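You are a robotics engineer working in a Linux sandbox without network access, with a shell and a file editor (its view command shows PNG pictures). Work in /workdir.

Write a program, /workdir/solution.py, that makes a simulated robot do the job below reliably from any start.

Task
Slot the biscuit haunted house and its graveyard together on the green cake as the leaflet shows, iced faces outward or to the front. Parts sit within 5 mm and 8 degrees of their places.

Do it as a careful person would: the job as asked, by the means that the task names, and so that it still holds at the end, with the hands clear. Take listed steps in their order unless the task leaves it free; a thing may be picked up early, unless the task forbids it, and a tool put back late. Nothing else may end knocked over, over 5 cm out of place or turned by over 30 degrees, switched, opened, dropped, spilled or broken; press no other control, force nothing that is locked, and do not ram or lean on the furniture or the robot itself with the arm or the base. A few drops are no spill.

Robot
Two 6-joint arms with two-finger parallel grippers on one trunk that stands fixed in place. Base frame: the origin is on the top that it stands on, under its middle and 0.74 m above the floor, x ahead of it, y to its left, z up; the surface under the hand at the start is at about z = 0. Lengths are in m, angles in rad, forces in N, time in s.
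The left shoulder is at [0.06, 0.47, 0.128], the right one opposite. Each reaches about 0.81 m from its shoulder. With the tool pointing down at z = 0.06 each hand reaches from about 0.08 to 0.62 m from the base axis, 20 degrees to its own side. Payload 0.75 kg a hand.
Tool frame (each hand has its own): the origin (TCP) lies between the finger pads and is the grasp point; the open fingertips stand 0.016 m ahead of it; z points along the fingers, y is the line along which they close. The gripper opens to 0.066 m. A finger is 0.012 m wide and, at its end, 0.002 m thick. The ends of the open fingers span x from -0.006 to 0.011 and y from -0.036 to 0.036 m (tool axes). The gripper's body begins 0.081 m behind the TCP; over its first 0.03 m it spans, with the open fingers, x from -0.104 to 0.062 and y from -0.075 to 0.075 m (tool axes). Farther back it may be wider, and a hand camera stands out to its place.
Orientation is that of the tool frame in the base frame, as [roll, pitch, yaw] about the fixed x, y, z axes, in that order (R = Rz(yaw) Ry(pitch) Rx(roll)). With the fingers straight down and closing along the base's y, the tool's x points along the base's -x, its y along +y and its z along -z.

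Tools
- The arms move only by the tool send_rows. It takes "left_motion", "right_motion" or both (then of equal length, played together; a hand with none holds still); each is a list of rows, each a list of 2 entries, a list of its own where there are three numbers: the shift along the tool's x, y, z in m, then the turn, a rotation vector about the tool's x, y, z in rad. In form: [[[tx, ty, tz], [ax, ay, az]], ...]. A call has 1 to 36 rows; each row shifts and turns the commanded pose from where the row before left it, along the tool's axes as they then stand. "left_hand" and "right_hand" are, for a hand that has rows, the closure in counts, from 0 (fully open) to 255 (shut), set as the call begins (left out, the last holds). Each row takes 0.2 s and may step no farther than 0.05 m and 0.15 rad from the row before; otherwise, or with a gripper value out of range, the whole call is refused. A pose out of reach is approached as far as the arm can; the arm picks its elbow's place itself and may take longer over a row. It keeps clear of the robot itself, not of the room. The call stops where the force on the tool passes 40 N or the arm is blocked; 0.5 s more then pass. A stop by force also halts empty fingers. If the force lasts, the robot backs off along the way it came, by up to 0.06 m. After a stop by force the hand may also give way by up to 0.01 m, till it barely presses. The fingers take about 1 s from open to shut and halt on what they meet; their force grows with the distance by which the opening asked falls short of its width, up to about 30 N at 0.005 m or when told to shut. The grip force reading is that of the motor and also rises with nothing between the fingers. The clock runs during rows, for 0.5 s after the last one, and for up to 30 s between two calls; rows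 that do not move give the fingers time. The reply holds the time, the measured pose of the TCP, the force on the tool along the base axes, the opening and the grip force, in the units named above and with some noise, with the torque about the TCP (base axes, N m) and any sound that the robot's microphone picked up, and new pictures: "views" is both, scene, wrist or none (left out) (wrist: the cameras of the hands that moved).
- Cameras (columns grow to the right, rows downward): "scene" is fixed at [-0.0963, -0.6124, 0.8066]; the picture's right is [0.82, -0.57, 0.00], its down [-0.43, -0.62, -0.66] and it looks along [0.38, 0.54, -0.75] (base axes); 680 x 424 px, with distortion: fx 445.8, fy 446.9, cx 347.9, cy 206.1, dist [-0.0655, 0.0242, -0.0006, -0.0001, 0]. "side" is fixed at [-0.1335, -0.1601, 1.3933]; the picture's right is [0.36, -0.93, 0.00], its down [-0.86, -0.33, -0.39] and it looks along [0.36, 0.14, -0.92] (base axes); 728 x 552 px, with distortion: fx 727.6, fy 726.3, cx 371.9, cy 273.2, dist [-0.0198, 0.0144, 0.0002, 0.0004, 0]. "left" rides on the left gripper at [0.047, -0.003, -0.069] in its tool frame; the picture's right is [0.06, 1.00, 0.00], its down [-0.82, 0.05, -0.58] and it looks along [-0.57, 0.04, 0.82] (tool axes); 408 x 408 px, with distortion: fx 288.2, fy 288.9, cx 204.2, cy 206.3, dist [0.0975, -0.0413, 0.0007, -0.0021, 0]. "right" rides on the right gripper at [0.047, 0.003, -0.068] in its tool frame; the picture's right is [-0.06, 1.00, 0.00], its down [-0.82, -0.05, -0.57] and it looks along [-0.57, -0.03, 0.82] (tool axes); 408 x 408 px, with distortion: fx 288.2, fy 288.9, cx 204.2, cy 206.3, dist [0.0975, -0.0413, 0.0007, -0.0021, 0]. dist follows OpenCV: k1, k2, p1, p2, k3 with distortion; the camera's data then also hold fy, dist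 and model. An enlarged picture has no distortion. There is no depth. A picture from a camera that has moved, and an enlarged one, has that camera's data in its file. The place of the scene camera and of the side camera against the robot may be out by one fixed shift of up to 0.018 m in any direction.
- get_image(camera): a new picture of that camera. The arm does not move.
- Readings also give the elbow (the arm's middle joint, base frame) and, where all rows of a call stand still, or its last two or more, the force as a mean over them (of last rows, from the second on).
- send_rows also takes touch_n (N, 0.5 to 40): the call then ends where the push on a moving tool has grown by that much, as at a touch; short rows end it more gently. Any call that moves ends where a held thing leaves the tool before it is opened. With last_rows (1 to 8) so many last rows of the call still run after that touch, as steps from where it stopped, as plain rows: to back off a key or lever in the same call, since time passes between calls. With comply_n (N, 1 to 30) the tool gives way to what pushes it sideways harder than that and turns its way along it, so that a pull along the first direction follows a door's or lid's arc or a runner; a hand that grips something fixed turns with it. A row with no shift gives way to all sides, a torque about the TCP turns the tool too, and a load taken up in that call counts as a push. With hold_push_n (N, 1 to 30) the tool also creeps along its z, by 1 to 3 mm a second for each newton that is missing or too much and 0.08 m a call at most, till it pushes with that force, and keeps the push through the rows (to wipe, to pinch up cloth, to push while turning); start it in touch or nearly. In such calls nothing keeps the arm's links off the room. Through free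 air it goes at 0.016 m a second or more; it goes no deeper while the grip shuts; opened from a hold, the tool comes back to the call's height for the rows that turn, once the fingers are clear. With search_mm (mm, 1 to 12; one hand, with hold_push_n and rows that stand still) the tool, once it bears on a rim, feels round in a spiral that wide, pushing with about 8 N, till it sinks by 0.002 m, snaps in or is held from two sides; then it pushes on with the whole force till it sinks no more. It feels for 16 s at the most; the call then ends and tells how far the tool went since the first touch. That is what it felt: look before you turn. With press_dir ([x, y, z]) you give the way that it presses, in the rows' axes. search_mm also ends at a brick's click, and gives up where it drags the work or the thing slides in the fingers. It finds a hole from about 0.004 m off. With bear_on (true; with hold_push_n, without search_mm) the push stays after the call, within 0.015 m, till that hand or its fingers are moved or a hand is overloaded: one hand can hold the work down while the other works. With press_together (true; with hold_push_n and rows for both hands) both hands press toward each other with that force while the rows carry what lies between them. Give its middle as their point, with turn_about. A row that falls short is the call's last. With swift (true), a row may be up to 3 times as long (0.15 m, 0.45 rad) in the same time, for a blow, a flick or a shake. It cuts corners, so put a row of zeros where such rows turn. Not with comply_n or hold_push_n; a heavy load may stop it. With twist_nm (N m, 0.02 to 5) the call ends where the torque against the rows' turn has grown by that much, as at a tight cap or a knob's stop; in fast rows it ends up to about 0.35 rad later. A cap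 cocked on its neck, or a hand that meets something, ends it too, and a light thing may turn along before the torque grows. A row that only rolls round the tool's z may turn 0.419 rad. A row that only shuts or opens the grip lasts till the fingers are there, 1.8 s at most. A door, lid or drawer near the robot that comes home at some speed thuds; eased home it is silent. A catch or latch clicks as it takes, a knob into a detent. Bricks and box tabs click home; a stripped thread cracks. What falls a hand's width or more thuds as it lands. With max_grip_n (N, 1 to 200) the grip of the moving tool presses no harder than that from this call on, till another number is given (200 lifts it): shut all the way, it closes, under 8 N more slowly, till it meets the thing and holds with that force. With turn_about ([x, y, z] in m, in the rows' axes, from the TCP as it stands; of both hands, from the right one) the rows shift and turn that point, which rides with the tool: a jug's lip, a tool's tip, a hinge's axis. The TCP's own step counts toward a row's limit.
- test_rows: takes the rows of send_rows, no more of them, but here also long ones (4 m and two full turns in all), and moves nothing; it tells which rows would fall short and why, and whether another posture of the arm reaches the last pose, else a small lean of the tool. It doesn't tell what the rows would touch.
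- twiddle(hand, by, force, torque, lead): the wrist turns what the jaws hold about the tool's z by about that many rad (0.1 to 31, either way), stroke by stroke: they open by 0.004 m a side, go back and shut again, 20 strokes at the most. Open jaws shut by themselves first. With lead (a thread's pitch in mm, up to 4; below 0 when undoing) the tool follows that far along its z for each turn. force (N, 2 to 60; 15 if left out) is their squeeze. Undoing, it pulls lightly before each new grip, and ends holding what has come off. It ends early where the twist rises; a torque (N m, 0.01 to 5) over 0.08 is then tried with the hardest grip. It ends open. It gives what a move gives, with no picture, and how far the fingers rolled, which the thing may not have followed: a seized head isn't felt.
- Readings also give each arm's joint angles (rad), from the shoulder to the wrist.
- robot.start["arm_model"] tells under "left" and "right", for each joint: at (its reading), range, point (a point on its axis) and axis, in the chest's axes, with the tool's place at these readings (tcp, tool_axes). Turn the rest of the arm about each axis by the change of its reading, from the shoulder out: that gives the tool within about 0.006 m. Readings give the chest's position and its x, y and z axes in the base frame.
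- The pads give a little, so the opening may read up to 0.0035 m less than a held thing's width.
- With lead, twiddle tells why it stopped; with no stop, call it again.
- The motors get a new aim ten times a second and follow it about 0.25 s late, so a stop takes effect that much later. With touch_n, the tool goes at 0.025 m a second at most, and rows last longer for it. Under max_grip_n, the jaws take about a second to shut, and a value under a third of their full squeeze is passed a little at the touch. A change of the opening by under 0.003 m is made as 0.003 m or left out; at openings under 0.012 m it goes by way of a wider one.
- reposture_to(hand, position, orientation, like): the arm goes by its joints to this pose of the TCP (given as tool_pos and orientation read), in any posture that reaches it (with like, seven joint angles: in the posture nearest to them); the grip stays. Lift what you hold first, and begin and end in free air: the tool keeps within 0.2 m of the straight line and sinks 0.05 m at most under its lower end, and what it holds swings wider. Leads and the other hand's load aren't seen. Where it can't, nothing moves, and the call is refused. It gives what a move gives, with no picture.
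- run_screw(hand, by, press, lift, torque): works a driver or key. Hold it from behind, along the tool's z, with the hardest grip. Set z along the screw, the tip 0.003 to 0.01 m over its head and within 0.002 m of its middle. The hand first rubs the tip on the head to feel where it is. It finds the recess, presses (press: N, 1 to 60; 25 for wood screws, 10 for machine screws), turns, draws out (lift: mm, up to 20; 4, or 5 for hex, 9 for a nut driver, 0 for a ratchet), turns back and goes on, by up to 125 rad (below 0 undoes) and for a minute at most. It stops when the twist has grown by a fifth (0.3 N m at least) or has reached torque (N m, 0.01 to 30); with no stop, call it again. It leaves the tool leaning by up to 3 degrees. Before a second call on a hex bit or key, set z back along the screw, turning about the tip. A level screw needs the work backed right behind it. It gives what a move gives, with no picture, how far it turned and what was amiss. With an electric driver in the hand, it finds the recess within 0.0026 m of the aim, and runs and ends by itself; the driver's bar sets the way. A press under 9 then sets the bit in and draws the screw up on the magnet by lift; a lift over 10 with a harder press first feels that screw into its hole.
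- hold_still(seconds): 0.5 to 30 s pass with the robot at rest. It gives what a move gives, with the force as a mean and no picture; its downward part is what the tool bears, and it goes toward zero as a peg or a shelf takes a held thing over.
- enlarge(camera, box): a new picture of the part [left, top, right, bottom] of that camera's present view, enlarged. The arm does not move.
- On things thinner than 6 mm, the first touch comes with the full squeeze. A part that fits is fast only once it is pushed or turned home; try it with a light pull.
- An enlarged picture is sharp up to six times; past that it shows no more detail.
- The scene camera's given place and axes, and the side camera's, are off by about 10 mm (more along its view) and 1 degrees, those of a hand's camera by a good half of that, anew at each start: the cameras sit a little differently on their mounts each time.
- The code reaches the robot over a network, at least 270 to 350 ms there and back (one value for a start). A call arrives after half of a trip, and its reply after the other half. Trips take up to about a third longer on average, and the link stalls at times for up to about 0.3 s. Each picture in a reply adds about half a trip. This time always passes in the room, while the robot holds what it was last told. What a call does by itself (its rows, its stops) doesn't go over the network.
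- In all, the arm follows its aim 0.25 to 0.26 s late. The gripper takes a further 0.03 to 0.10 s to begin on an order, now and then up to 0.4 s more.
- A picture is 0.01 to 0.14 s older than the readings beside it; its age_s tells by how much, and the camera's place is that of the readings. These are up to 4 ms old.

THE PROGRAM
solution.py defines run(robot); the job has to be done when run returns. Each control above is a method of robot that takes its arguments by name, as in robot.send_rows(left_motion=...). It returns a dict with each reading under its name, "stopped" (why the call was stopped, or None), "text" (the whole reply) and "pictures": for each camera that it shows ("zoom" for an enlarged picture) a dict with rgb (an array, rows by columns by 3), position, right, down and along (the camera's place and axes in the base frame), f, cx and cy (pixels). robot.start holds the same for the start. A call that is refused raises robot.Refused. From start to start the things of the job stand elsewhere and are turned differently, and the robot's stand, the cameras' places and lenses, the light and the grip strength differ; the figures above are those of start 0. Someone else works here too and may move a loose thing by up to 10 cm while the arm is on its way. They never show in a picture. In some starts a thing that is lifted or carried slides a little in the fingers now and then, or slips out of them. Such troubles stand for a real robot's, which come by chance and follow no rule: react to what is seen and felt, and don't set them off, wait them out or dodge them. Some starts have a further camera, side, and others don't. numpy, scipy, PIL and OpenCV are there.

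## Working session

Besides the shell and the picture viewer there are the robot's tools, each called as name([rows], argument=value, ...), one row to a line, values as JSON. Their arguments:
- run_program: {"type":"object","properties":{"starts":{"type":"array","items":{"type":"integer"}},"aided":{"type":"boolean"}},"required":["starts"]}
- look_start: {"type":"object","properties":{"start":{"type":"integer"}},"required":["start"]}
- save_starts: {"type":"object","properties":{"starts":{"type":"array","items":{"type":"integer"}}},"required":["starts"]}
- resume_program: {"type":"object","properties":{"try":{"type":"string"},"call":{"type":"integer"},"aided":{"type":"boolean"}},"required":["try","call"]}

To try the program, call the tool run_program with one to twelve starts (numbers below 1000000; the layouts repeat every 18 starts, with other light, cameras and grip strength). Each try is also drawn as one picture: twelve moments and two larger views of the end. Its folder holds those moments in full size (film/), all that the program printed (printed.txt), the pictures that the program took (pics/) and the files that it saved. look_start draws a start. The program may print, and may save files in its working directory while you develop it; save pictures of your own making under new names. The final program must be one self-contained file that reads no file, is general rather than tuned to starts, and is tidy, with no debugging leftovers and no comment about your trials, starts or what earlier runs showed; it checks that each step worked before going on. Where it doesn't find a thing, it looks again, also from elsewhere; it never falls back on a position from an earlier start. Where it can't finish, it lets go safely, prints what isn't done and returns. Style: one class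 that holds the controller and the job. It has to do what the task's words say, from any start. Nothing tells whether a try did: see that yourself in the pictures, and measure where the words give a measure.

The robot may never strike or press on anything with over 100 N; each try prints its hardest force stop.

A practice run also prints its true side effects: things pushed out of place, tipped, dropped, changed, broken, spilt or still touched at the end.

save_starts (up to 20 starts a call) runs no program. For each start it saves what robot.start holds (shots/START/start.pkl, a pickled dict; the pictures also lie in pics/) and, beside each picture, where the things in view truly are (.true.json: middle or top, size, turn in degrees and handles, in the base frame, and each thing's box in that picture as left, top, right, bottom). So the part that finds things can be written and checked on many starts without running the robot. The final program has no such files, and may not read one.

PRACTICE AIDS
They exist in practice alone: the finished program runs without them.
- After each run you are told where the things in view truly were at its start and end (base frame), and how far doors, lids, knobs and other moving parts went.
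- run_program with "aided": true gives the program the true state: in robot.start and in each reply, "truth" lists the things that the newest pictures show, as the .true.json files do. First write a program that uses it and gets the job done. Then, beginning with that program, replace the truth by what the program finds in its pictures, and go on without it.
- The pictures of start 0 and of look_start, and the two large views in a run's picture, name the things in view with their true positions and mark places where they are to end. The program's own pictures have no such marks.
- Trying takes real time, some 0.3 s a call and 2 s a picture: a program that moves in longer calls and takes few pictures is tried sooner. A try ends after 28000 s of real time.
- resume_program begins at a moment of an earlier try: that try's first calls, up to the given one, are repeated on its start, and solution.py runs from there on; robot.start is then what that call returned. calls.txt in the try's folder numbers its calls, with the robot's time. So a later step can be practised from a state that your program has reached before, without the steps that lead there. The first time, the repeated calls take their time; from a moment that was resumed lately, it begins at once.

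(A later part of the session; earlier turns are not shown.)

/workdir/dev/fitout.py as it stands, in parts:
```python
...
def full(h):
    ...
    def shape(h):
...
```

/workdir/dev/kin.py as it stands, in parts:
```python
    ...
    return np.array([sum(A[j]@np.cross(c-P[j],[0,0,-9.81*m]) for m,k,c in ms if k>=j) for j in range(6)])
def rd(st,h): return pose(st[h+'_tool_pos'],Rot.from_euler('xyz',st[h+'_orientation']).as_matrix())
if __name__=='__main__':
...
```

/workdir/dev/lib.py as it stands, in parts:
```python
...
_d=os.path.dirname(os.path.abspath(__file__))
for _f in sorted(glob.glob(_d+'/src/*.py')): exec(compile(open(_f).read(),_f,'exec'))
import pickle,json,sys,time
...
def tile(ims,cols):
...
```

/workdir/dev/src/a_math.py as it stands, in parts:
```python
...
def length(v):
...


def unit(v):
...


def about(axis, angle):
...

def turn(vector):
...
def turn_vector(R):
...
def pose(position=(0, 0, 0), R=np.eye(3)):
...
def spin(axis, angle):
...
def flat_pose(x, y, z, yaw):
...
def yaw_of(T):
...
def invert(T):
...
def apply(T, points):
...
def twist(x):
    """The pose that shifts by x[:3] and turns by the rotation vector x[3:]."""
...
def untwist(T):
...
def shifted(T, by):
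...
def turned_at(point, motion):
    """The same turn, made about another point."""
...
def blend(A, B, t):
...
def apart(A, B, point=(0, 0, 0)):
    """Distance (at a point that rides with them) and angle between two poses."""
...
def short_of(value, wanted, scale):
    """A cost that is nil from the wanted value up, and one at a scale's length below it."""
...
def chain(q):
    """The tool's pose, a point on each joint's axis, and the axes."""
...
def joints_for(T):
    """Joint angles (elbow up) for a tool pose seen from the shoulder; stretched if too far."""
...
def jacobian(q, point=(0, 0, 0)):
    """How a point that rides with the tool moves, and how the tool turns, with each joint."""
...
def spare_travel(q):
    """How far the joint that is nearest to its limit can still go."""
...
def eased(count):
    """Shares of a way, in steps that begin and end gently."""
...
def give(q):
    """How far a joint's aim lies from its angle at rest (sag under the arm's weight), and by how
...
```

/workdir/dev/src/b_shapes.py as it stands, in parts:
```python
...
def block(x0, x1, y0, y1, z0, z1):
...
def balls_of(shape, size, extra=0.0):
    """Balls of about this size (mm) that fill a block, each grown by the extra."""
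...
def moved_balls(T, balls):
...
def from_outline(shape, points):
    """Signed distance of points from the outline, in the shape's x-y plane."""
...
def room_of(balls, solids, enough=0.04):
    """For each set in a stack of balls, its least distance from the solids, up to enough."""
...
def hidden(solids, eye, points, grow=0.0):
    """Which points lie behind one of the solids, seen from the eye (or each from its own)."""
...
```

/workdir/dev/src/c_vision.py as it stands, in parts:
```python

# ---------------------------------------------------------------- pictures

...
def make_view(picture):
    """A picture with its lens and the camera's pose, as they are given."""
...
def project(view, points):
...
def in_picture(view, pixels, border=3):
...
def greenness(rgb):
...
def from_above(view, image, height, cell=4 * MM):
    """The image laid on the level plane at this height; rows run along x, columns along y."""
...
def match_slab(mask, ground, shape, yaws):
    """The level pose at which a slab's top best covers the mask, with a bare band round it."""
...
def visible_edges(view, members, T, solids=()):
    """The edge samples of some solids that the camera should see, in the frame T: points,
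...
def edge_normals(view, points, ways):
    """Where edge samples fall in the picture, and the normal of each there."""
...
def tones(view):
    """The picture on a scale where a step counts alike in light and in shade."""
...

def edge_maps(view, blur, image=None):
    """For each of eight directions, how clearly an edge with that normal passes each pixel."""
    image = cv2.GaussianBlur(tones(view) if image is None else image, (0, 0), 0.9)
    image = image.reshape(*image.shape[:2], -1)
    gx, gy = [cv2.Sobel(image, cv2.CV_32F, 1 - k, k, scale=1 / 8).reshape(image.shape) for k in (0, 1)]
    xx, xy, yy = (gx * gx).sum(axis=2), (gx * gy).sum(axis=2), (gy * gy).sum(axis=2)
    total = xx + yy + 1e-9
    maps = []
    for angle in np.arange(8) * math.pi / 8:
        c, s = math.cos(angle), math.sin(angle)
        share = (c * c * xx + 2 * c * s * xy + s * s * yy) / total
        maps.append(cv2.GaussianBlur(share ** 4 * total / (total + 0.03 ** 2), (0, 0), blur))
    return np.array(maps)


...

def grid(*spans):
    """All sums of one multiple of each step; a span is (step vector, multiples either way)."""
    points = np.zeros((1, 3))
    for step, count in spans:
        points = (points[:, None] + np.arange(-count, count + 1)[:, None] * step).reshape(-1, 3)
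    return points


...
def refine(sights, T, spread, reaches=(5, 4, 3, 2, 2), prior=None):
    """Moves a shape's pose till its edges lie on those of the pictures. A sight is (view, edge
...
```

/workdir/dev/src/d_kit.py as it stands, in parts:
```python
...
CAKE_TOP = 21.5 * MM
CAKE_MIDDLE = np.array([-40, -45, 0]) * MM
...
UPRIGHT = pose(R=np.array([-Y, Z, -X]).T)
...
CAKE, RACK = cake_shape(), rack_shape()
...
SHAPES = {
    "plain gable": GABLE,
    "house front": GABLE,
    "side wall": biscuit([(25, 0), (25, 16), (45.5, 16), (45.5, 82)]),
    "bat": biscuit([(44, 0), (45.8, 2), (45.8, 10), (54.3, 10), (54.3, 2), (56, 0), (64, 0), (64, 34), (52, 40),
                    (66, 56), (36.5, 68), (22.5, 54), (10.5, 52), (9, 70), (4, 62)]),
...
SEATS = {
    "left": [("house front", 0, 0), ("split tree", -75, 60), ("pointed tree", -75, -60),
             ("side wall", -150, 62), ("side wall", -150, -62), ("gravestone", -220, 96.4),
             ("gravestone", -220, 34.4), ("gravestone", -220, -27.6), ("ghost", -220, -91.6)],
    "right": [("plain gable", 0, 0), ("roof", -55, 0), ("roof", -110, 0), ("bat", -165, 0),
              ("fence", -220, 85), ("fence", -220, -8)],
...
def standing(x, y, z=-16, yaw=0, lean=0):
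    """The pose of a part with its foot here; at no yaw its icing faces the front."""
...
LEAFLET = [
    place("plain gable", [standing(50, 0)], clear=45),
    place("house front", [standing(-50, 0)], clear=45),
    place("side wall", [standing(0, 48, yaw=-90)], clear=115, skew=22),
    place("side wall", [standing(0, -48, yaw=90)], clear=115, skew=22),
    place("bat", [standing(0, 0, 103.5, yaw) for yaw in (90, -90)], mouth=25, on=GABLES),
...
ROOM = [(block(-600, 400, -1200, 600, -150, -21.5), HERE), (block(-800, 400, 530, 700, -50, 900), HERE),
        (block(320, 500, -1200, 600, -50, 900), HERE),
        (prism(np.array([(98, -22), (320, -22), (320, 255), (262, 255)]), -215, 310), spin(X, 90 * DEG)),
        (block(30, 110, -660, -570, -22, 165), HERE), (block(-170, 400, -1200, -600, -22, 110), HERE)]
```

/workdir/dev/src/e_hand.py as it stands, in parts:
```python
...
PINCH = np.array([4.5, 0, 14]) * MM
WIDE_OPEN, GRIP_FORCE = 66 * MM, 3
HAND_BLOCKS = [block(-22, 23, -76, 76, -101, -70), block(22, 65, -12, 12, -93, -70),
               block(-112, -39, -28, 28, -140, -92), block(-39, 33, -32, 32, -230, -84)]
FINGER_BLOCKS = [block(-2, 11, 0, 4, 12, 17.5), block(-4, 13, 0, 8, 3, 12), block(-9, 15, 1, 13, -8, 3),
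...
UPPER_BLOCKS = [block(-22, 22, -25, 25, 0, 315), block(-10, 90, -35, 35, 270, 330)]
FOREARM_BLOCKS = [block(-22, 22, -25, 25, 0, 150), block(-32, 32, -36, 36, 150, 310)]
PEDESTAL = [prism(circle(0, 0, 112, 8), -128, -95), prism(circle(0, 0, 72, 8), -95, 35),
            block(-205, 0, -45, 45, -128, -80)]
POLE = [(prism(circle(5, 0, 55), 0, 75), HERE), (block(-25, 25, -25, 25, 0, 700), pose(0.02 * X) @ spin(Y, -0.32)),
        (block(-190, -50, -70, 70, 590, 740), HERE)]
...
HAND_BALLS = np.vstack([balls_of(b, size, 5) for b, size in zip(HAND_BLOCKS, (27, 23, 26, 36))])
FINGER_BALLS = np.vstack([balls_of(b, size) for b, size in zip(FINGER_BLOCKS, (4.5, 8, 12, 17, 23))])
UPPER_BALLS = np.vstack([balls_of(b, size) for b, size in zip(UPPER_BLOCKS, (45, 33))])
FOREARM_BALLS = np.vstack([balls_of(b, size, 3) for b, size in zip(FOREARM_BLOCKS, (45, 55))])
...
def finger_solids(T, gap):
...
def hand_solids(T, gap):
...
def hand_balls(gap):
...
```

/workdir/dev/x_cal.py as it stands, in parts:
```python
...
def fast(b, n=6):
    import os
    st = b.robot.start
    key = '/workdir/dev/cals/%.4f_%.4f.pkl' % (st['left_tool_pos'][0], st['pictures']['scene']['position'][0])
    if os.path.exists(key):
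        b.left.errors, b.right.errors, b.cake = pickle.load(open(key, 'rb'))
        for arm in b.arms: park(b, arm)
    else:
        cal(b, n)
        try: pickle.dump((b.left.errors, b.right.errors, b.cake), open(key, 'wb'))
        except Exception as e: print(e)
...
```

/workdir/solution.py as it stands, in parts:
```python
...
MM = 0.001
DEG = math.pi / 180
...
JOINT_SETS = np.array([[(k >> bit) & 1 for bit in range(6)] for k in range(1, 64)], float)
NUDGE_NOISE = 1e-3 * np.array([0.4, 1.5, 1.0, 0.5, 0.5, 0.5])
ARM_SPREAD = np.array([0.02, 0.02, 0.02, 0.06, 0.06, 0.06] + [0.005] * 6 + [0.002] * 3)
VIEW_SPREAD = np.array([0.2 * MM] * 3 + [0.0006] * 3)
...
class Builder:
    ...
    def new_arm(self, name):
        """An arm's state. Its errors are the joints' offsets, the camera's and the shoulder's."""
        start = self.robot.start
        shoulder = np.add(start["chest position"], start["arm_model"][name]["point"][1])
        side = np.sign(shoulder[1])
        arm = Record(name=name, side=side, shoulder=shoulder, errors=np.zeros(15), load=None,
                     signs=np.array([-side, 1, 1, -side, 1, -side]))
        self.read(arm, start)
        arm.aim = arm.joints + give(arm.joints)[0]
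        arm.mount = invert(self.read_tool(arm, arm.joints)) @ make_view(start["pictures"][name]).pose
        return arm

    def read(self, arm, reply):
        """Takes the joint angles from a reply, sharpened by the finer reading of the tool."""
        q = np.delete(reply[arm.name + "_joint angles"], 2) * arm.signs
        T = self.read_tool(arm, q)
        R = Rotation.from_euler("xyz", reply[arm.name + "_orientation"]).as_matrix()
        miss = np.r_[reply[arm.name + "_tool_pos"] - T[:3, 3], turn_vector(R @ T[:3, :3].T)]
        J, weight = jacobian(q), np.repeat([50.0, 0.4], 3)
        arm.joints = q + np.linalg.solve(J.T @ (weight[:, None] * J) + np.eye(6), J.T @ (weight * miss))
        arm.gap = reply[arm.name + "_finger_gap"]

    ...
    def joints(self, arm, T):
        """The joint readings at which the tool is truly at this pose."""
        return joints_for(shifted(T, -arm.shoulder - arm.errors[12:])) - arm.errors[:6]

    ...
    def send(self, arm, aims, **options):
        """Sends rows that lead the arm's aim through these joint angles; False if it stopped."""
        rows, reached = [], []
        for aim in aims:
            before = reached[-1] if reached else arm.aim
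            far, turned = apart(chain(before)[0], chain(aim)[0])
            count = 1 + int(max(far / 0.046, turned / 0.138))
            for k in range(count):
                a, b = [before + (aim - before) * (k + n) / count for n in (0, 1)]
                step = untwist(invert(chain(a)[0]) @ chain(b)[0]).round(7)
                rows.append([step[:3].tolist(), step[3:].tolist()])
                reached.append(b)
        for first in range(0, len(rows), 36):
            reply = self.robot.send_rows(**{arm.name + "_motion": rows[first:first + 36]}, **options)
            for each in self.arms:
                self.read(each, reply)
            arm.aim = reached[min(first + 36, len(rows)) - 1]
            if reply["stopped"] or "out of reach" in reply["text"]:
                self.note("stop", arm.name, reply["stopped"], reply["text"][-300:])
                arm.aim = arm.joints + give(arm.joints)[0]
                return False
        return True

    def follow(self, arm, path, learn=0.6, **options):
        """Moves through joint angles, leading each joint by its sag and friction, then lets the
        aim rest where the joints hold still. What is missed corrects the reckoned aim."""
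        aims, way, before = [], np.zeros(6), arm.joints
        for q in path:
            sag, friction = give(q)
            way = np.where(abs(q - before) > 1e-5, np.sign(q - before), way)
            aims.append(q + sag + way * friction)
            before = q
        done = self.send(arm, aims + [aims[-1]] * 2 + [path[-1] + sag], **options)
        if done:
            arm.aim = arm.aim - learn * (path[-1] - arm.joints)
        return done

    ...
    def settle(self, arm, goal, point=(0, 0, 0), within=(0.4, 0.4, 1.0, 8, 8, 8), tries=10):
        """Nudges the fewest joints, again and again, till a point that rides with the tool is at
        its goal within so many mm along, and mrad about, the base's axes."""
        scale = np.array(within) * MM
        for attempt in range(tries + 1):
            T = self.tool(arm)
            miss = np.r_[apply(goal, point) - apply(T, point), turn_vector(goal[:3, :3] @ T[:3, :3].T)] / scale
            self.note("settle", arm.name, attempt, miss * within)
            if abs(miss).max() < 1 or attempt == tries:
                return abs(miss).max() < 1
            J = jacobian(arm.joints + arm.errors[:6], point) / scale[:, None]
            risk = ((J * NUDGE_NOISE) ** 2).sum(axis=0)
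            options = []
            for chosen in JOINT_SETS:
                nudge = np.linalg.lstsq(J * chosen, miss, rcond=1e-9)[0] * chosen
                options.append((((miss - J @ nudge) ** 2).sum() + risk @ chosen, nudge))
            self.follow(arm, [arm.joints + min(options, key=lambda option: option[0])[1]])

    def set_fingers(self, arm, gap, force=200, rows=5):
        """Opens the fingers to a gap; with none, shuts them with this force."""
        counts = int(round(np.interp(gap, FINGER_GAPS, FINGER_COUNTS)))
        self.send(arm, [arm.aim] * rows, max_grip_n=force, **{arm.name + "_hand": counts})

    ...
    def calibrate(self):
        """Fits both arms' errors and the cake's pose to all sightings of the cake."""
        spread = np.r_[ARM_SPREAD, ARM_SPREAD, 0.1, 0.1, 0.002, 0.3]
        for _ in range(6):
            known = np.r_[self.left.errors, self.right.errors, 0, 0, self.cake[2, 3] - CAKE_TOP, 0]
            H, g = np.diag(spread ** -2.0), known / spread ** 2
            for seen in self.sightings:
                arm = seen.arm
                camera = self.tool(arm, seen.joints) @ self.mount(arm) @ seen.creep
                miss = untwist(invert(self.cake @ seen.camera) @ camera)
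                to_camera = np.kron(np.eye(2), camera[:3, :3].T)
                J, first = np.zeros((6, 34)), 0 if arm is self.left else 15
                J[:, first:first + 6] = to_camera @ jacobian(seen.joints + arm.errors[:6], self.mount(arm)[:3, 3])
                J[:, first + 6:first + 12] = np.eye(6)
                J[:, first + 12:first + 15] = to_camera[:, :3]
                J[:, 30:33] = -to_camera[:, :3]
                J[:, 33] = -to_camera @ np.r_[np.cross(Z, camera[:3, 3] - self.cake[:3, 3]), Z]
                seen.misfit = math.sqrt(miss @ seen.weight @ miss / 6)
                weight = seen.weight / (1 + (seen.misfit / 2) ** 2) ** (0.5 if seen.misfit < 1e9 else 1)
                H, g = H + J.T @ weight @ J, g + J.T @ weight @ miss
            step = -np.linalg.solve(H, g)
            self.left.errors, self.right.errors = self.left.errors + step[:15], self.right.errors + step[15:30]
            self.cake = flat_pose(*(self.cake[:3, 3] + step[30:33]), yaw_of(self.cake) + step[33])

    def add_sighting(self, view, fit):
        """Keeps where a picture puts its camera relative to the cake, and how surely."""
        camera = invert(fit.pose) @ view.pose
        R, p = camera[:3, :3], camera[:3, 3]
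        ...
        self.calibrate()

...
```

View /tmp/a.png

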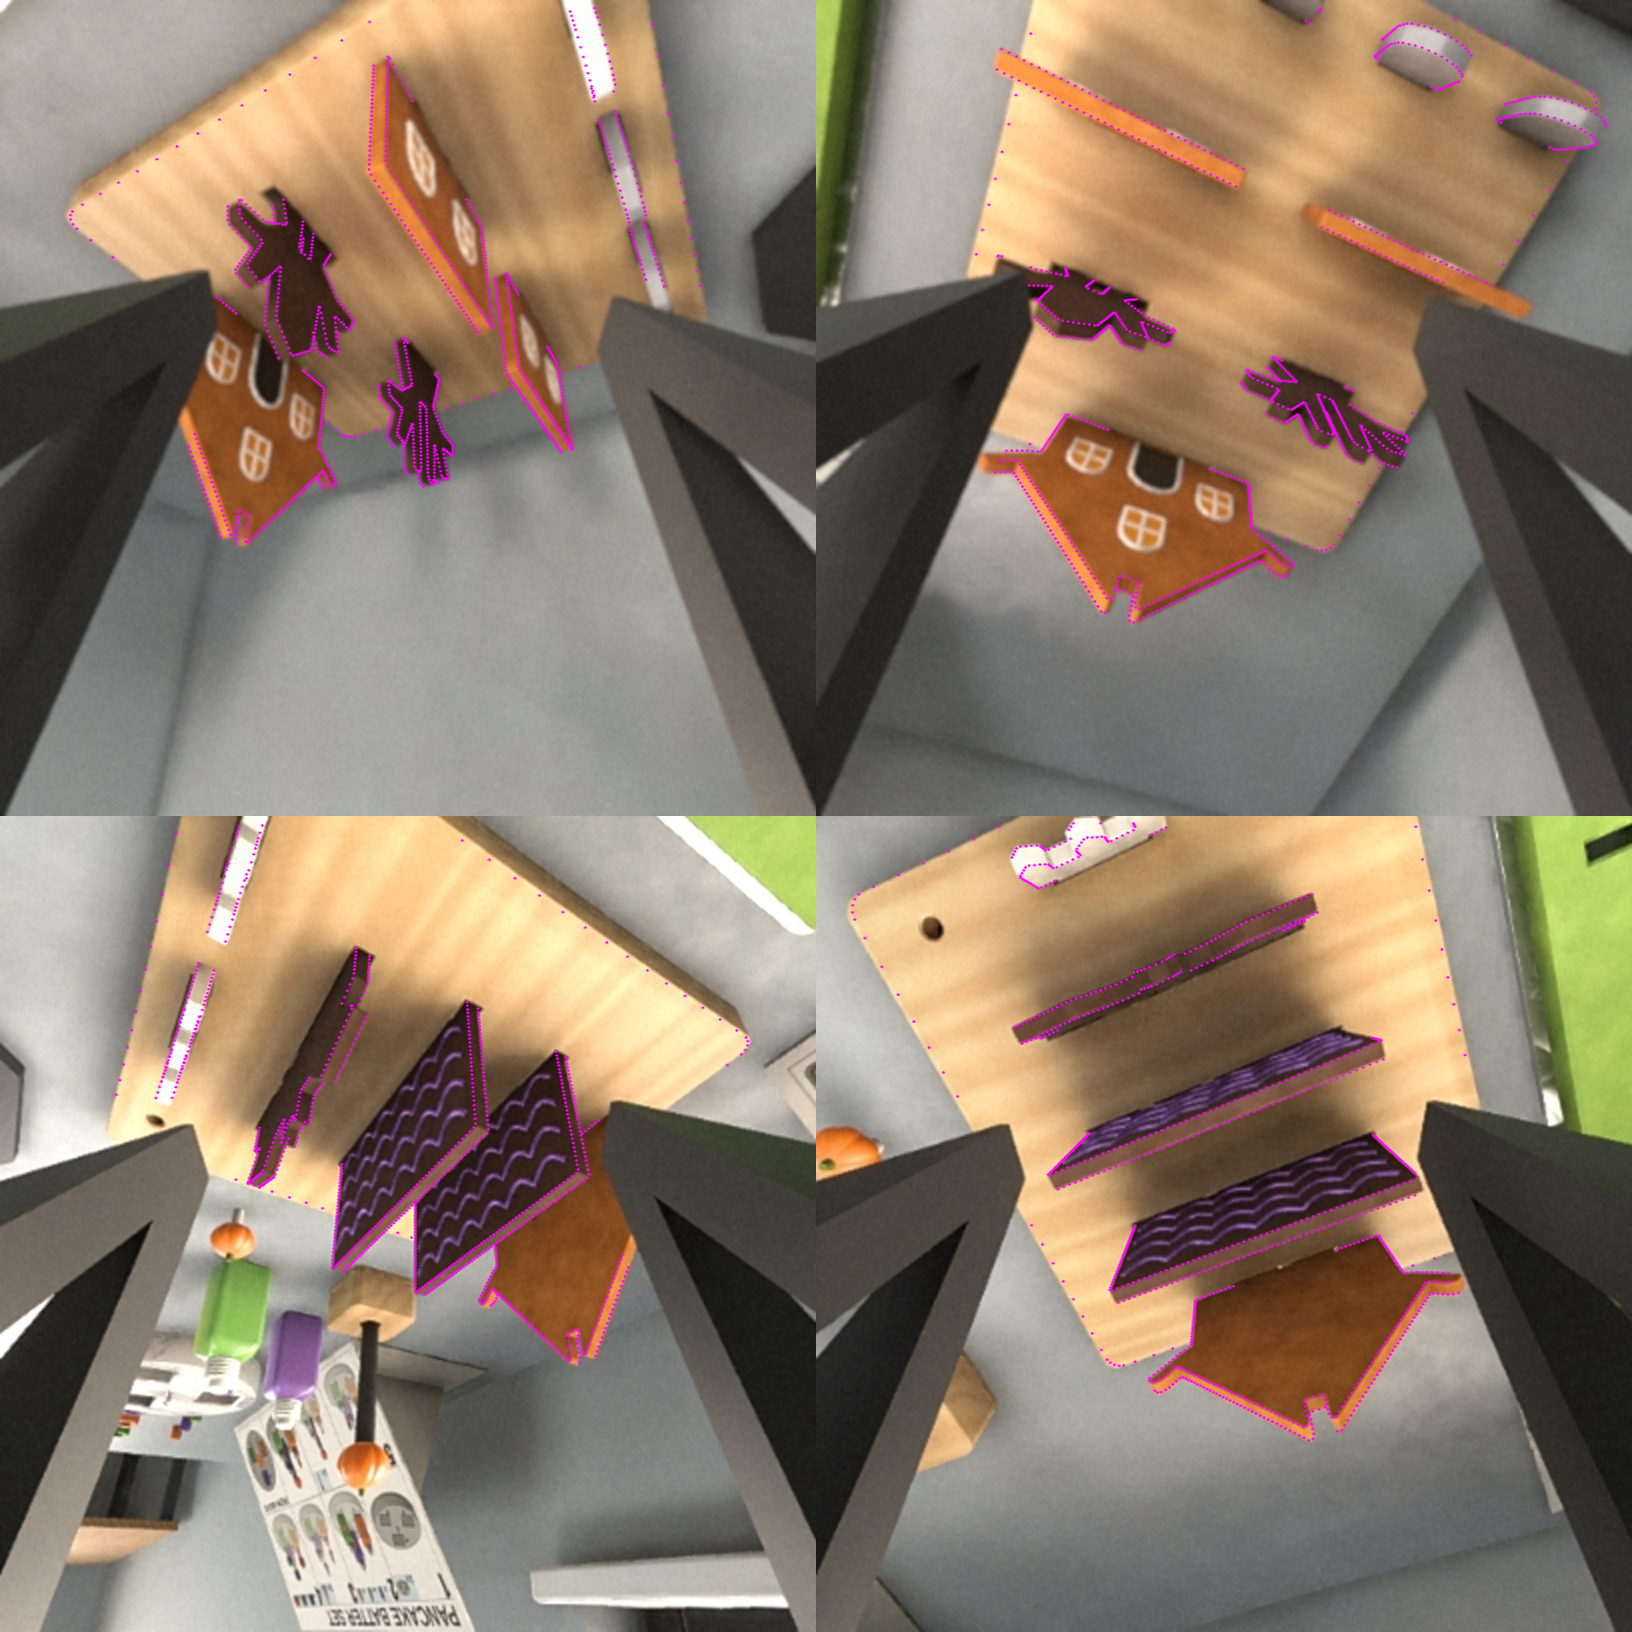

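```bash
cd /workdir/dev/src
sed -i 's/UPPER_BALLS = np.vstack(\[balls_of(b, size) /UPPER_BALLS = np.vstack([balls_of(b, size, 2) /' e_hand.py
cat >> e_hand.py <<'E'


def random_grips(shape, random):
    """Tool poses, in a part's frame, that pinch its faces from all sides, and the cost of each."""
    count = 500 if shape.round else 24000
    points = random.uniform(*shape.box, (count, 3)) * (1, 1, 0)
    base = spin(X, 90 * DEG) @ spin(Z, math.pi * random.integers(0, 2, count)) @ pose(-PINCH)
    grips = spin(Z, random.uniform(-math.pi, math.pi, count)) @ base
    if shape.round:
        return pose(shape.centre) @ spin(Y, random.uniform(0, 2 * math.pi, count)) @ grips @ pose(2 * MM * Z), np.zeros(count)
    grips = pose(points) @ grips
    pad = apply(grips, PINCH + np.array([(0, 0, 0), (-4, 0, 2), (4, 0, 2)]) * MM)
    depth = -from_outline(shape, pad)
    keep = (depth[:, 0] > 3 * MM) & (depth.min(axis=1) > 0)
    grips, depth = grips[keep][:12000], depth[keep][:12000]
    keep = room_of(moved_balls(grips, HAND_BALLS), [(shape, HERE)], 5 * MM) > 2 * MM
    cost = short_of(depth, 7 * MM, 4 * MM).mean(axis=1) + (way_out(shape, grips) / 0.08) ** 2
    return grips[keep], cost[keep]


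def way_out(shape, grips):
    """How far the tool has to draw back till its fingers are clear of the part."""
    local = apply(invert(grips), shape.balls[:, :3])
    deep = np.where(abs(local[..., 0]) < 35 * MM, shape.balls[:, 3] - local[..., 2], 0)
    return deep.max(axis=-1) + 32 * MM


def drawn_back(T, distance):
    return T @ pose(-np.multiply.outer(distance, Z))


def leverage(shape, T, grips):
    """The cost of a part's weight twisting it in the fingers, while it is at this pose."""
    lever = (T[..., :3, :3] @ (shape.centre - apply(grips, PINCH))[..., None])[..., 0]
    return (length(lever[..., :2]) * (shape.area + 0.003) / 4e-4) ** 2 + short_of(-lever[..., 2], 0.01, 0.03)
E
cat > m_motion.py <<'E'


class Builder:
    """Controls both arms and builds the house. A step that fails raises RuntimeError."""

    def __init__(self, robot):
        self.robot = robot
        self.random = np.random.default_rng(0)
        self.arms = self.left, self.right = [self.new_arm(name) for name in ("left", "right")]
        self.cake, self.sightings = None, []
        self.racks = {}
        self.parts = [Record(kind=kind, shape=SHAPES[kind], rack=side, seat=standing(x, y, 6), pose=None, place=None)
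                      for side, seats in SEATS.items() for kind, x, y in seats]
        self.parts.append(Record(kind="pumpkin", shape=SHAPES["pumpkin"], rack=None, pose=None, place=None))

    # ------------------------------------------------------------ arms: state

    def new_arm(self, name):
        """An arm's state. Its errors are the joints' offsets, the camera's and the shoulder's;
        its grip is the tool's pose in the frame of the part that it holds, its load."""
        start = self.robot.start
        shoulder = np.add(start["chest position"], start["arm_model"][name]["point"][1])
        side = np.sign(shoulder[1])
        arm = Record(name=name, side=side, shoulder=shoulder, errors=np.zeros(15), load=None, grip=None,
                     signs=np.array([-side, 1, 1, -side, 1, -side]), lens=make_view(start["pictures"][name]))
        self.read(arm, start)
        arm.aim = arm.joints + give(arm.joints)[0]
        arm.mount = invert(shifted(chain(arm.joints)[0], shoulder)) @ arm.lens.pose
        return arm

    def read(self, arm, reply):
        """Takes the joint angles from a reply, sharpened by the finer reading of the tool."""
        q = np.delete(reply[arm.name + "_joint angles"], 2) * arm.signs
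        T = shifted(chain(q)[0], arm.shoulder)
        R = Rotation.from_euler("xyz", reply[arm.name + "_orientation"]).as_matrix()
        miss = np.r_[reply[arm.name + "_tool_pos"] - T[:3, 3], turn_vector(R @ T[:3, :3].T)]
        J, weight = jacobian(q), np.repeat([50.0, 0.4], 3)
        arm.joints = q + np.linalg.solve(J.T @ (weight[:, None] * J) + np.eye(6), J.T @ (weight * miss))
        arm.gap = reply[arm.name + "_finger_gap"]

    def other(self, arm):
        return self.right if arm is self.left else self.left

    def frames(self, arm, q):
        """Where the upper arm, the forearm and the tool truly are at these joint readings."""
        return [shifted(F, arm.shoulder + arm.errors[12:]) for F in frames(q + arm.errors[:6])]

    def tool(self, arm, q=None):
        return self.frames(arm, arm.joints if q is None else q)[2]

    def mount(self, arm):
        return arm.mount @ twist(arm.errors[6:12])

    def joints(self, arm, T):
        """The joint readings at which the tool is truly at this pose."""
        return joints_for(shifted(T, -arm.shoulder - arm.errors[12:])) - arm.errors[:6]

    def holder(self, part):
        return next((arm for arm in self.arms if arm.load is part), None)

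    def where(self, part):
        arm = self.holder(part)
        return self.tool(arm) @ invert(arm.grip) if arm else part.pose

    # ------------------------------------------------------------ arms: moving

    def send(self, arm, aims, **options):
        """Sends rows that lead the arm's aim through these joint angles."""
        rows, reached, before = [], [], arm.aim
        for aim in aims:
            far, turned = apart(frames(before)[2], frames(aim)[2])
            steps = np.linspace(before, aim, 2 + int(max(far / 0.046, turned / 0.138)))
            poses = frames(steps)[2]
            rows += [untwist(step).round(7).reshape(2, 3).tolist() for step in invert(poses[:-1]) @ poses[1:]]
            reached += list(steps[1:])
            before = aim
        for first in range(0, len(rows), 36):
            reply = self.robot.send_rows(**{arm.name + "_motion": rows[first:first + 36]}, **options)
            for each in self.arms:
                self.read(each, reply)
            arm.aim = reached[min(first + 36, len(rows)) - 1]
            if reply["stopped"] or "out of reach" in reply["text"]:
                self.note("stop", arm.name, reply["stopped"], reply["text"][-400:], arm.joints, arm.aim)
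                arm.aim = arm.joints + give(arm.joints)[0]
                raise RuntimeError(f"the {arm.name} arm stopped: {reply['stopped'] or 'out of reach'}")

    def follow(self, arm, path, **options):
        """Moves through joint angles, leading each joint by its sag and friction, then lets the
        aim rest where the joints hold still. What is missed corrects the reckoned aim."""
        aims, way, before = [], np.zeros(6), arm.joints
        for q in path:
            sag, friction = give(q)
            way = np.where(abs(q - before) > 1e-5, np.sign(q - before), way)
            aims.append(q + sag + way * friction)
            before = q
        self.send(arm, aims + [aims[-1]] * 2 + [path[-1] + sag], **options)
        arm.aim = arm.aim - 0.6 * (path[-1] - arm.joints)

    def slide(self, arm, *goals, step=0.015):
        """Moves the tool in straight lines through some poses."""
        path, start = [], self.tool(arm)
        for goal in goals:
            far, turned = apart(start, goal)
            count = 1 + int(1.8 * max(far / step, turned / (6 * step)))
            path += [self.joints(arm, blend(start, goal, t)) for t in eased(count)]
            start = goal
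        if abs(np.diff([arm.joints] + path, axis=0)).max() > 0.5:
            raise RuntimeError(f"the {arm.name} arm cannot go straight there")
        self.follow(arm, path)

    def settle(self, arm, goal, point=PINCH, within=(0.4, 0.4, 1.0, 8, 8, 8), tries=8):
        """Nudges the fewest joints, again and again, till a point that rides with the tool is at
        its goal within so many mm along, and mrad about, the base's axes."""
        scale = np.array(within) * MM
        for attempt in range(tries + 1):
            T = self.tool(arm)
            miss = np.r_[apply(goal, point) - apply(T, point), turn_vector(goal[:3, :3] @ T[:3, :3].T)] / scale
            if abs(miss).max() < 1 + 0.1 * attempt or attempt == tries:
                self.note("settled", arm.name, attempt, miss * within)
                return
            J = jacobian(arm.joints + arm.errors[:6], point) / scale[:, None]
            risk = ((J * NUDGE_NOISE) ** 2).sum(axis=0) + 1e-3
            options = []
            for chosen in JOINT_SETS:
                A = J * chosen
                nudge = np.linalg.solve(A.T @ A + 400 * np.eye(6), A.T @ miss)
                options.append((((miss - J @ nudge) ** 2).sum() + risk @ chosen, nudge))
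            self.follow(arm, [arm.joints + min(options, key=lambda option: option[0])[1]])

    def set_fingers(self, arm, gap, force=200):
        """Opens the fingers to a gap; with none, shuts them with this force."""
        if abs(gap - arm.gap) > 3 * MM:
            counts = int(round(255 * (1 - gap / WIDE_OPEN)))
            self.send(arm, [arm.aim] * 4, max_grip_n=force, **{arm.name + "_hand": counts})

    # ------------------------------------------------------------ arms: keeping clear

    def things(self, *without):
        """The solids of the job that no hand holds."""
        solids = [(CAKE, self.cake)] + [(RACK, T) for T in self.racks.values()]
        return solids + [(part.shape, part.pose) for part in self.parts if part.pose is not None
                         and not self.holder(part) and not any(part is other for other in without)]

    def surroundings(self, *without):
        """All that stands still. Till a rack is found, its whole side is kept clear of."""
        solids = self.things(*without) + [(shape, self.cake @ T) for shape, T in ROOM] + POLE
        return solids + [(RACK_ZONES[side], self.cake) for side in SEATS if side not in self.racks]

    def body(self, arm, q=None, gap=None):
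        """The solids of an arm, now or at these joint readings."""
        upper, fore, tool = self.frames(arm, arm.joints if q is None else q)
        return ([(b, upper) for b in UPPER_BLOCKS] + [(b, fore) for b in FOREARM_BLOCKS]
                + hand_solids(tool, arm.gap if gap is None else gap))

    def loaded_body(self, arm):
        return self.body(arm) + ([(arm.load.shape, self.where(arm.load))] if arm.load else [])

    def room(self, arm, q, solids, gap=None):
        """For a stack of joint readings, how far the arm is from the solids and from itself.
        Without a gap, the hand is as it is now, with its load."""
        upper, fore, tool = self.frames(arm, q)
        balls = hand_balls(arm.gap if gap is None else gap)
        if gap is None and arm.load:
            balls = np.vstack([balls, moved_balls(invert(arm.grip), arm.load.shape.balls)])
        hand = moved_balls(tool, balls)
        links = np.hstack([moved_balls(upper, UPPER_BALLS), moved_balls(fore, FOREARM_BALLS)])
        pedestals = [(b, pose(each.shoulder)) for b in PEDESTAL for each in self.arms]
        itself = np.minimum(
            room_of(moved_balls(invert(upper) @ tool, balls), [(b, HERE) for b in UPPER_BLOCKS], 0.02),
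            room_of(moved_balls(invert(fore) @ tool, JUTTING_BALLS), [(FOREARM_BLOCKS[1], HERE)], 0.02) + 5 * MM)
        return np.min([room_of(hand, solids + pedestals, 0.02), room_of(links, solids, 0.02), itself], axis=0)

    def strain(self, arm, stages, cost, gap, solids, least=2 * MM):
        """Adds to the costs of some choices what the postures and the tight spots of their tool
        poses cost, stage by stage; infinite where one is out of reach or too near something."""
        cost, q = np.array(cost, float), np.zeros((len(stages), len(cost), 6))
        spare, room = np.full((2, len(cost)), 1.0)
        left = np.flatnonzero(np.isfinite(cost))
        for k, poses in enumerate(stages):
            q[k, left] = self.joints(arm, poses[left])
            spare[left] = np.minimum(spare[left], spare_travel(q[k, left]))
            left = left[(spare[left] > 0.03) & (abs(q[k, left] - q[0, left]).max(axis=1) < 1.2)]
        for k in range(len(stages)):
            room[left] = np.minimum(room[left], self.room(arm, q[k, left], solids, gap))
            left = left[room[left] > least]
        total = np.full(len(cost), np.inf)
        total[left] = (cost + short_of(spare, 0.4, 0.25) + short_of(room, least + 7 * MM, 4 * MM))[left]
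        return total

    def route(self, arm, goal, margin):
        """Corners of a free way to some joint angles, or None. Next to its ends the way may be
        as tight as they are."""
        solids = self.surroundings() + self.loaded_body(self.other(arm))
        nodes = np.array([arm.joints, goal])
        tight = self.room(arm, nodes, solids) - 1.5 * MM

        def free(q):
            away = length((q[:, None] - nodes[:2]) * JOINT_TRAVEL)
            return self.room(arm, q, solids) > np.minimum((tight + 0.12 * away).min(axis=1), margin)

        known = {}
        for spread in (0, 0.03, 0.06, 0.1, 0.15, 0.2):
            if spread:
                share = np.clip(self.random.uniform(-0.3, 1.3, (250, 1)), 0, 1)
                q = arm.joints + share * (goal - arm.joints) + self.random.normal(0, 2 * spread, (250, 6)) * (0, 0, 0, 1, 1, 1)
                q = self.joints(arm, shifted(self.tool(arm, q), self.random.normal(spread * Z, 0.7 * spread, (250, 3))))
                q = q[spare_travel(q) > 0.05]
                nodes = np.vstack([nodes, q[free(q)][:16]])
            ways = length((nodes[:, None] - nodes) * JOINT_TRAVEL)
            while True:
                costs = ways + 0.03
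                for pair, is_free in known.items():
                    costs[pair] *= is_free
                totals, before = dijkstra(costs, indices=0, return_predecessors=True)
                if not np.isfinite(totals[1]):
                    break
                corners = [1]
                while corners[0]:
                    corners.insert(0, before[corners[0]])
                for a, b in zip(corners, corners[1:]):
                    if (a, b) not in known:
                        known[a, b] = free(np.linspace(nodes[a], nodes[b], 3 + int(ways[a, b] / 0.008))).all()
                    if not known[a, b]:
                        break
                else:
                    return nodes[corners]
        return None

    def travel(self, arm, goal, make_room=True):
        """Moves to joint angles by a free way; the other arm makes room if it has to."""
        other = self.other(arm)
        crowded = make_room and self.room(arm, goal[None], self.loaded_body(other))[0] < 12 * MM
        corners = None if crowded else self.route(arm, goal, 14 * MM)
        if corners is None and make_room:
            self.park(other)
            corners = self.route(arm, goal, 14 * MM)
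        if corners is None:
            corners = self.route(arm, goal, 6 * MM)
        if corners is None:
            raise RuntimeError(f"the {arm.name} arm has no free way")
        self.note("travel", arm.name, len(corners), goal, self.tool(arm, goal)[:3, 3] * 1e3)
        path = []
        for start, end in zip(corners, corners[1:]):
            count = 2 + int(1.8 * max(length((end - start) * JOINT_TRAVEL) / 0.04, abs(end - start).max() / 0.14))
            path += [start + (end - start) * t for t in eased(count)]
        self.follow(arm, path)

    def park(self, arm):
        """Takes the arm to its own side, clear of the work."""
        height = 0.33 if arm.load else 0.26
        T = pose((0.3, arm.side * 0.36, height), about(Y, 165 * DEG))
        if apart(T, self.tool(arm))[0] > 0.02:
            self.travel(arm, self.joints(arm, T), make_room=False)
E
cat > n_look.py <<'E'

    # ------------------------------------------------------------ looking

    def look(self, arm, around=None):
        """A picture from the hand's camera, enlarged round some points if they are given, with
        the camera's true pose."""
        box = None
        if around is not None:
            arm.lens.pose = self.tool(arm) @ self.mount(arm)
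            pixels, width = project(arm.lens, around), arm.lens.rgb.shape[1]
            finest = width * arm.lens.focal[0] / (2500 * length(around.mean(axis=0) - arm.lens.pose[:3, 3]))
            half = max(np.ptp(pixels, axis=0).max() + 40, finest) / 2
            if half < 0.42 * width:
                middle = np.clip((pixels.min(axis=0) + pixels.max(axis=0)) / 2, half, width - half)
                box = [int(v) for v in (*(middle - half), *(middle + half))]
        if box:
            view = make_view(self.robot.enlarge(camera=arm.name, box=box)["pictures"]["zoom"])
        else:
            view = make_view(self.robot.get_image(camera=arm.name)["pictures"][arm.name])
        arm.joints = joints_for(shifted(view.pose @ invert(arm.mount), -arm.shoulder))
        view.arm, view.joints, view.pose = arm, arm.joints, self.tool(arm) @ self.mount(arm)
        view.vague = finger_solids(self.tool(arm), arm.gap) + self.body(self.other(arm))
        return view

    def vantage(self, arm, points, solids, normal=None, near=0.15, far=0.34, steep=(12, 70), unlike=()):
        """Joint angles, best first, from which the hand's camera sees the first of some sets of
        points, and if it can the others; it faces them along their normal."""
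        count, focus = 3000, np.vstack(points).mean(axis=0)
        rise, heading = self.random.uniform(*steep, count) * DEG, self.random.uniform(-math.pi, math.pi, count)
        distance = self.random.uniform(near, far, count)
        R = about(Z, heading) @ about(Y, 90 * DEG + rise) @ about(Z, self.random.uniform(-math.pi, math.pi, count))
        sight = R[..., 2]
        cameras = pose(focus - distance[:, None] * sight, R @ about(X, -14 * DEG))
        tools = cameras @ invert(self.mount(arm))
        cost = 0.6 * (distance / 0.2) ** 2
        if normal is not None:
            cost += short_of(abs(sight @ normal), 0.75, 0.22)
        for eye in unlike:
            cost += short_of(length(cameras[:, :3, 3] - eye), 0.15, 0.06)
        q = self.joints(arm, tools)
        cost += length((q - arm.joints) * JOINT_TRAVEL)
        cost[spare_travel(q) < 0.1] = np.inf
        cost[np.argsort(cost)[500:]] = np.inf
        cost = self.strain(arm, [tools], cost, WIDE_OPEN, solids, 11 * MM)
        best = np.argsort(cost)[:min(120, np.isfinite(cost).sum())]
        for k, group in enumerate(points):
            local = apply(invert(cameras[best]), group)
            x, y = local[..., 0] / local[..., 2], local[..., 1] / local[..., 2]
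            seen = (abs(x) < 0.66) & (abs(y) < 0.66) & ((y < -0.2) | (abs(x) < 0.33))
            seen &= ~hidden(solids, np.repeat(cameras[best, :3, 3], len(group), axis=0),
                            np.tile(group, (len(best), 1)), -0.7 * MM).reshape(seen.shape)
            cost[best] += (2.5 if k else 7) * (1 - seen.mean(axis=1))
        best = best[np.argsort(cost[best])]
        self.note("vantage", arm.name, len(best), cost[best[:1]], distance[best[:1]], rise[best[:1]] / DEG, heading[best[:1]] / DEG)
        return q[best]

    def go_and_face(self, arm, points, solids=(), **options):
        """Takes the arm to where its camera sees the points."""
        solids = self.surroundings() + list(solids)
        choices = self.vantage(arm, points, solids, **options)
        if not len(choices):
            raise RuntimeError(f"the {arm.name} camera cannot get a view")
        self.set_fingers(arm, WIDE_OPEN)
        self.travel(arm, choices[0], make_room=not self.other(arm).load)

    def in_view(self):
        """All solids of the job that may hide one another."""
        return self.things() + [(arm.load.shape, self.where(arm.load)) for arm in self.arms if arm.load]

    def true_up(self, view):
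        """Corrects a picture's pose by the cake's edges in it."""
        T, solids = self.cake, self.in_view()[1:]
        edges = visible_edges(view, [(CAKE, T)], T, solids)
        fit = refine([(view, edges)], T, [1.2 * MM] * 3 + [0.003] * 3, (5, 4, 3, 2, 2))
        self.note("true up", view.arm.name, round(fit.support, 2), fit.count, untwist(invert(T) @ fit.pose) * 1e3)
        view.pose = T @ invert(fit.pose) @ view.pose
        return view

    def fit_part(self, part, views, T, spread, pivot=(0, 0, 0)):
        """Fits a part's pose to pictures. It may differ from T by about the spread: mm along and
        degrees about the part's own axes, at the pivot."""
        spread = np.array(spread) * np.repeat([MM, DEG], 3)
        others = [solid for solid in self.things(part)]
        frame = T @ pose(pivot)

        def sights(F):
            solid = (part.shape, F @ pose(-np.asarray(pivot)))
            return [(view, visible_edges(view, [solid], F, others + [solid])) for view in views]

        starts = [frame]
        if spread[:3].max() > 1.6 * MM:
            turns = np.vstack([np.zeros(3), self.random.normal(0, 1, (24, 3))]) * spread[3:]
            steps = [(frame[:3, k] * 1.3 * MM, int(2 * spread[k] / (1.3 * MM))) for k in range(3)]
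            starts.append(search(sights(frame), [frame @ pose(R=turn(v)) for v in turns], grid(*steps), 1.6))
        fits = []
        for F in starts:
            F = refine(sights(F), F, spread, (5, 4, 3), frame).pose
            fits.append(refine(sights(F), F, spread, (3, 2, 2), frame))
        fit = max(fits, key=lambda fit: fit.support)
        self.note("fit", part.kind, [round(f.support, 2) for f in fits], fit.count, untwist(invert(frame) @ fit.pose) * np.repeat([1e3, 1 / DEG], 3))
        fit.pose = fit.pose @ pose(-np.asarray(pivot))
        self.keep("fit", views, part.kind, T, fit.pose, others)
        return fit

    # ------------------------------------------------------------ calibrating

    def calibrate(self):
        """Fits both arms' errors and the cake's pose to all sightings of the cake."""
        spread = np.r_[ARM_SPREAD, ARM_SPREAD, 0.1, 0.1, 0.002, 0.3]
        for _ in range(6):
            known = np.r_[self.left.errors, self.right.errors, 0, 0, self.cake[2, 3] - CAKE_TOP, 0]
            H, g = np.diag(spread ** -2.0), known / spread ** 2
            for seen in self.sightings:
                arm = seen.arm
                camera = self.tool(arm, seen.joints) @ self.mount(arm)
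                miss = untwist(invert(self.cake @ seen.camera) @ camera)
                to_camera = np.kron(np.eye(2), camera[:3, :3].T)
                J, first = np.zeros((6, 34)), 0 if arm is self.left else 15
                J[:, first:first + 6] = to_camera @ jacobian(seen.joints + arm.errors[:6], self.mount(arm)[:3, 3])
                J[:, first + 6:first + 12] = np.eye(6)
                J[:, first + 12:first + 15] = to_camera[:, :3]
                J[:, 30:33] = -to_camera[:, :3]
                J[:, 33] = -to_camera @ np.r_[np.cross(Z, camera[:3, 3] - self.cake[:3, 3]), Z]
                seen.misfit = math.sqrt(miss @ seen.weight @ miss / 6)
                weight = seen.weight / math.hypot(1, seen.misfit / 2)
                H, g = H + J.T @ weight @ J, g + J.T @ weight @ miss
            step = -np.linalg.solve(H, g)
            self.left.errors, self.right.errors = self.left.errors + step[:15], self.right.errors + step[15:30]
            self.cake = flat_pose(*(self.cake[:3, 3] + step[30:33]), yaw_of(self.cake) + step[33])

    def add_sighting(self, view, fit):
        """Keeps where a picture puts its camera relative to the cake, and how surely."""
        camera = invert(fit.pose) @ view.pose
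        R, p = camera[:3, :3], camera[:3, 3]
        to_cake = np.block([[R, np.cross(np.eye(3), p) @ R], [np.zeros((3, 3)), R]])
        covariance = 3 * np.linalg.inv(to_cake.T @ fit.information @ to_cake) + np.diag(VIEW_SPREAD ** 2)
        if not self.sightings:
            self.cake = flat_pose(*fit.pose[:2, 3], CAKE_TOP, yaw_of(fit.pose))
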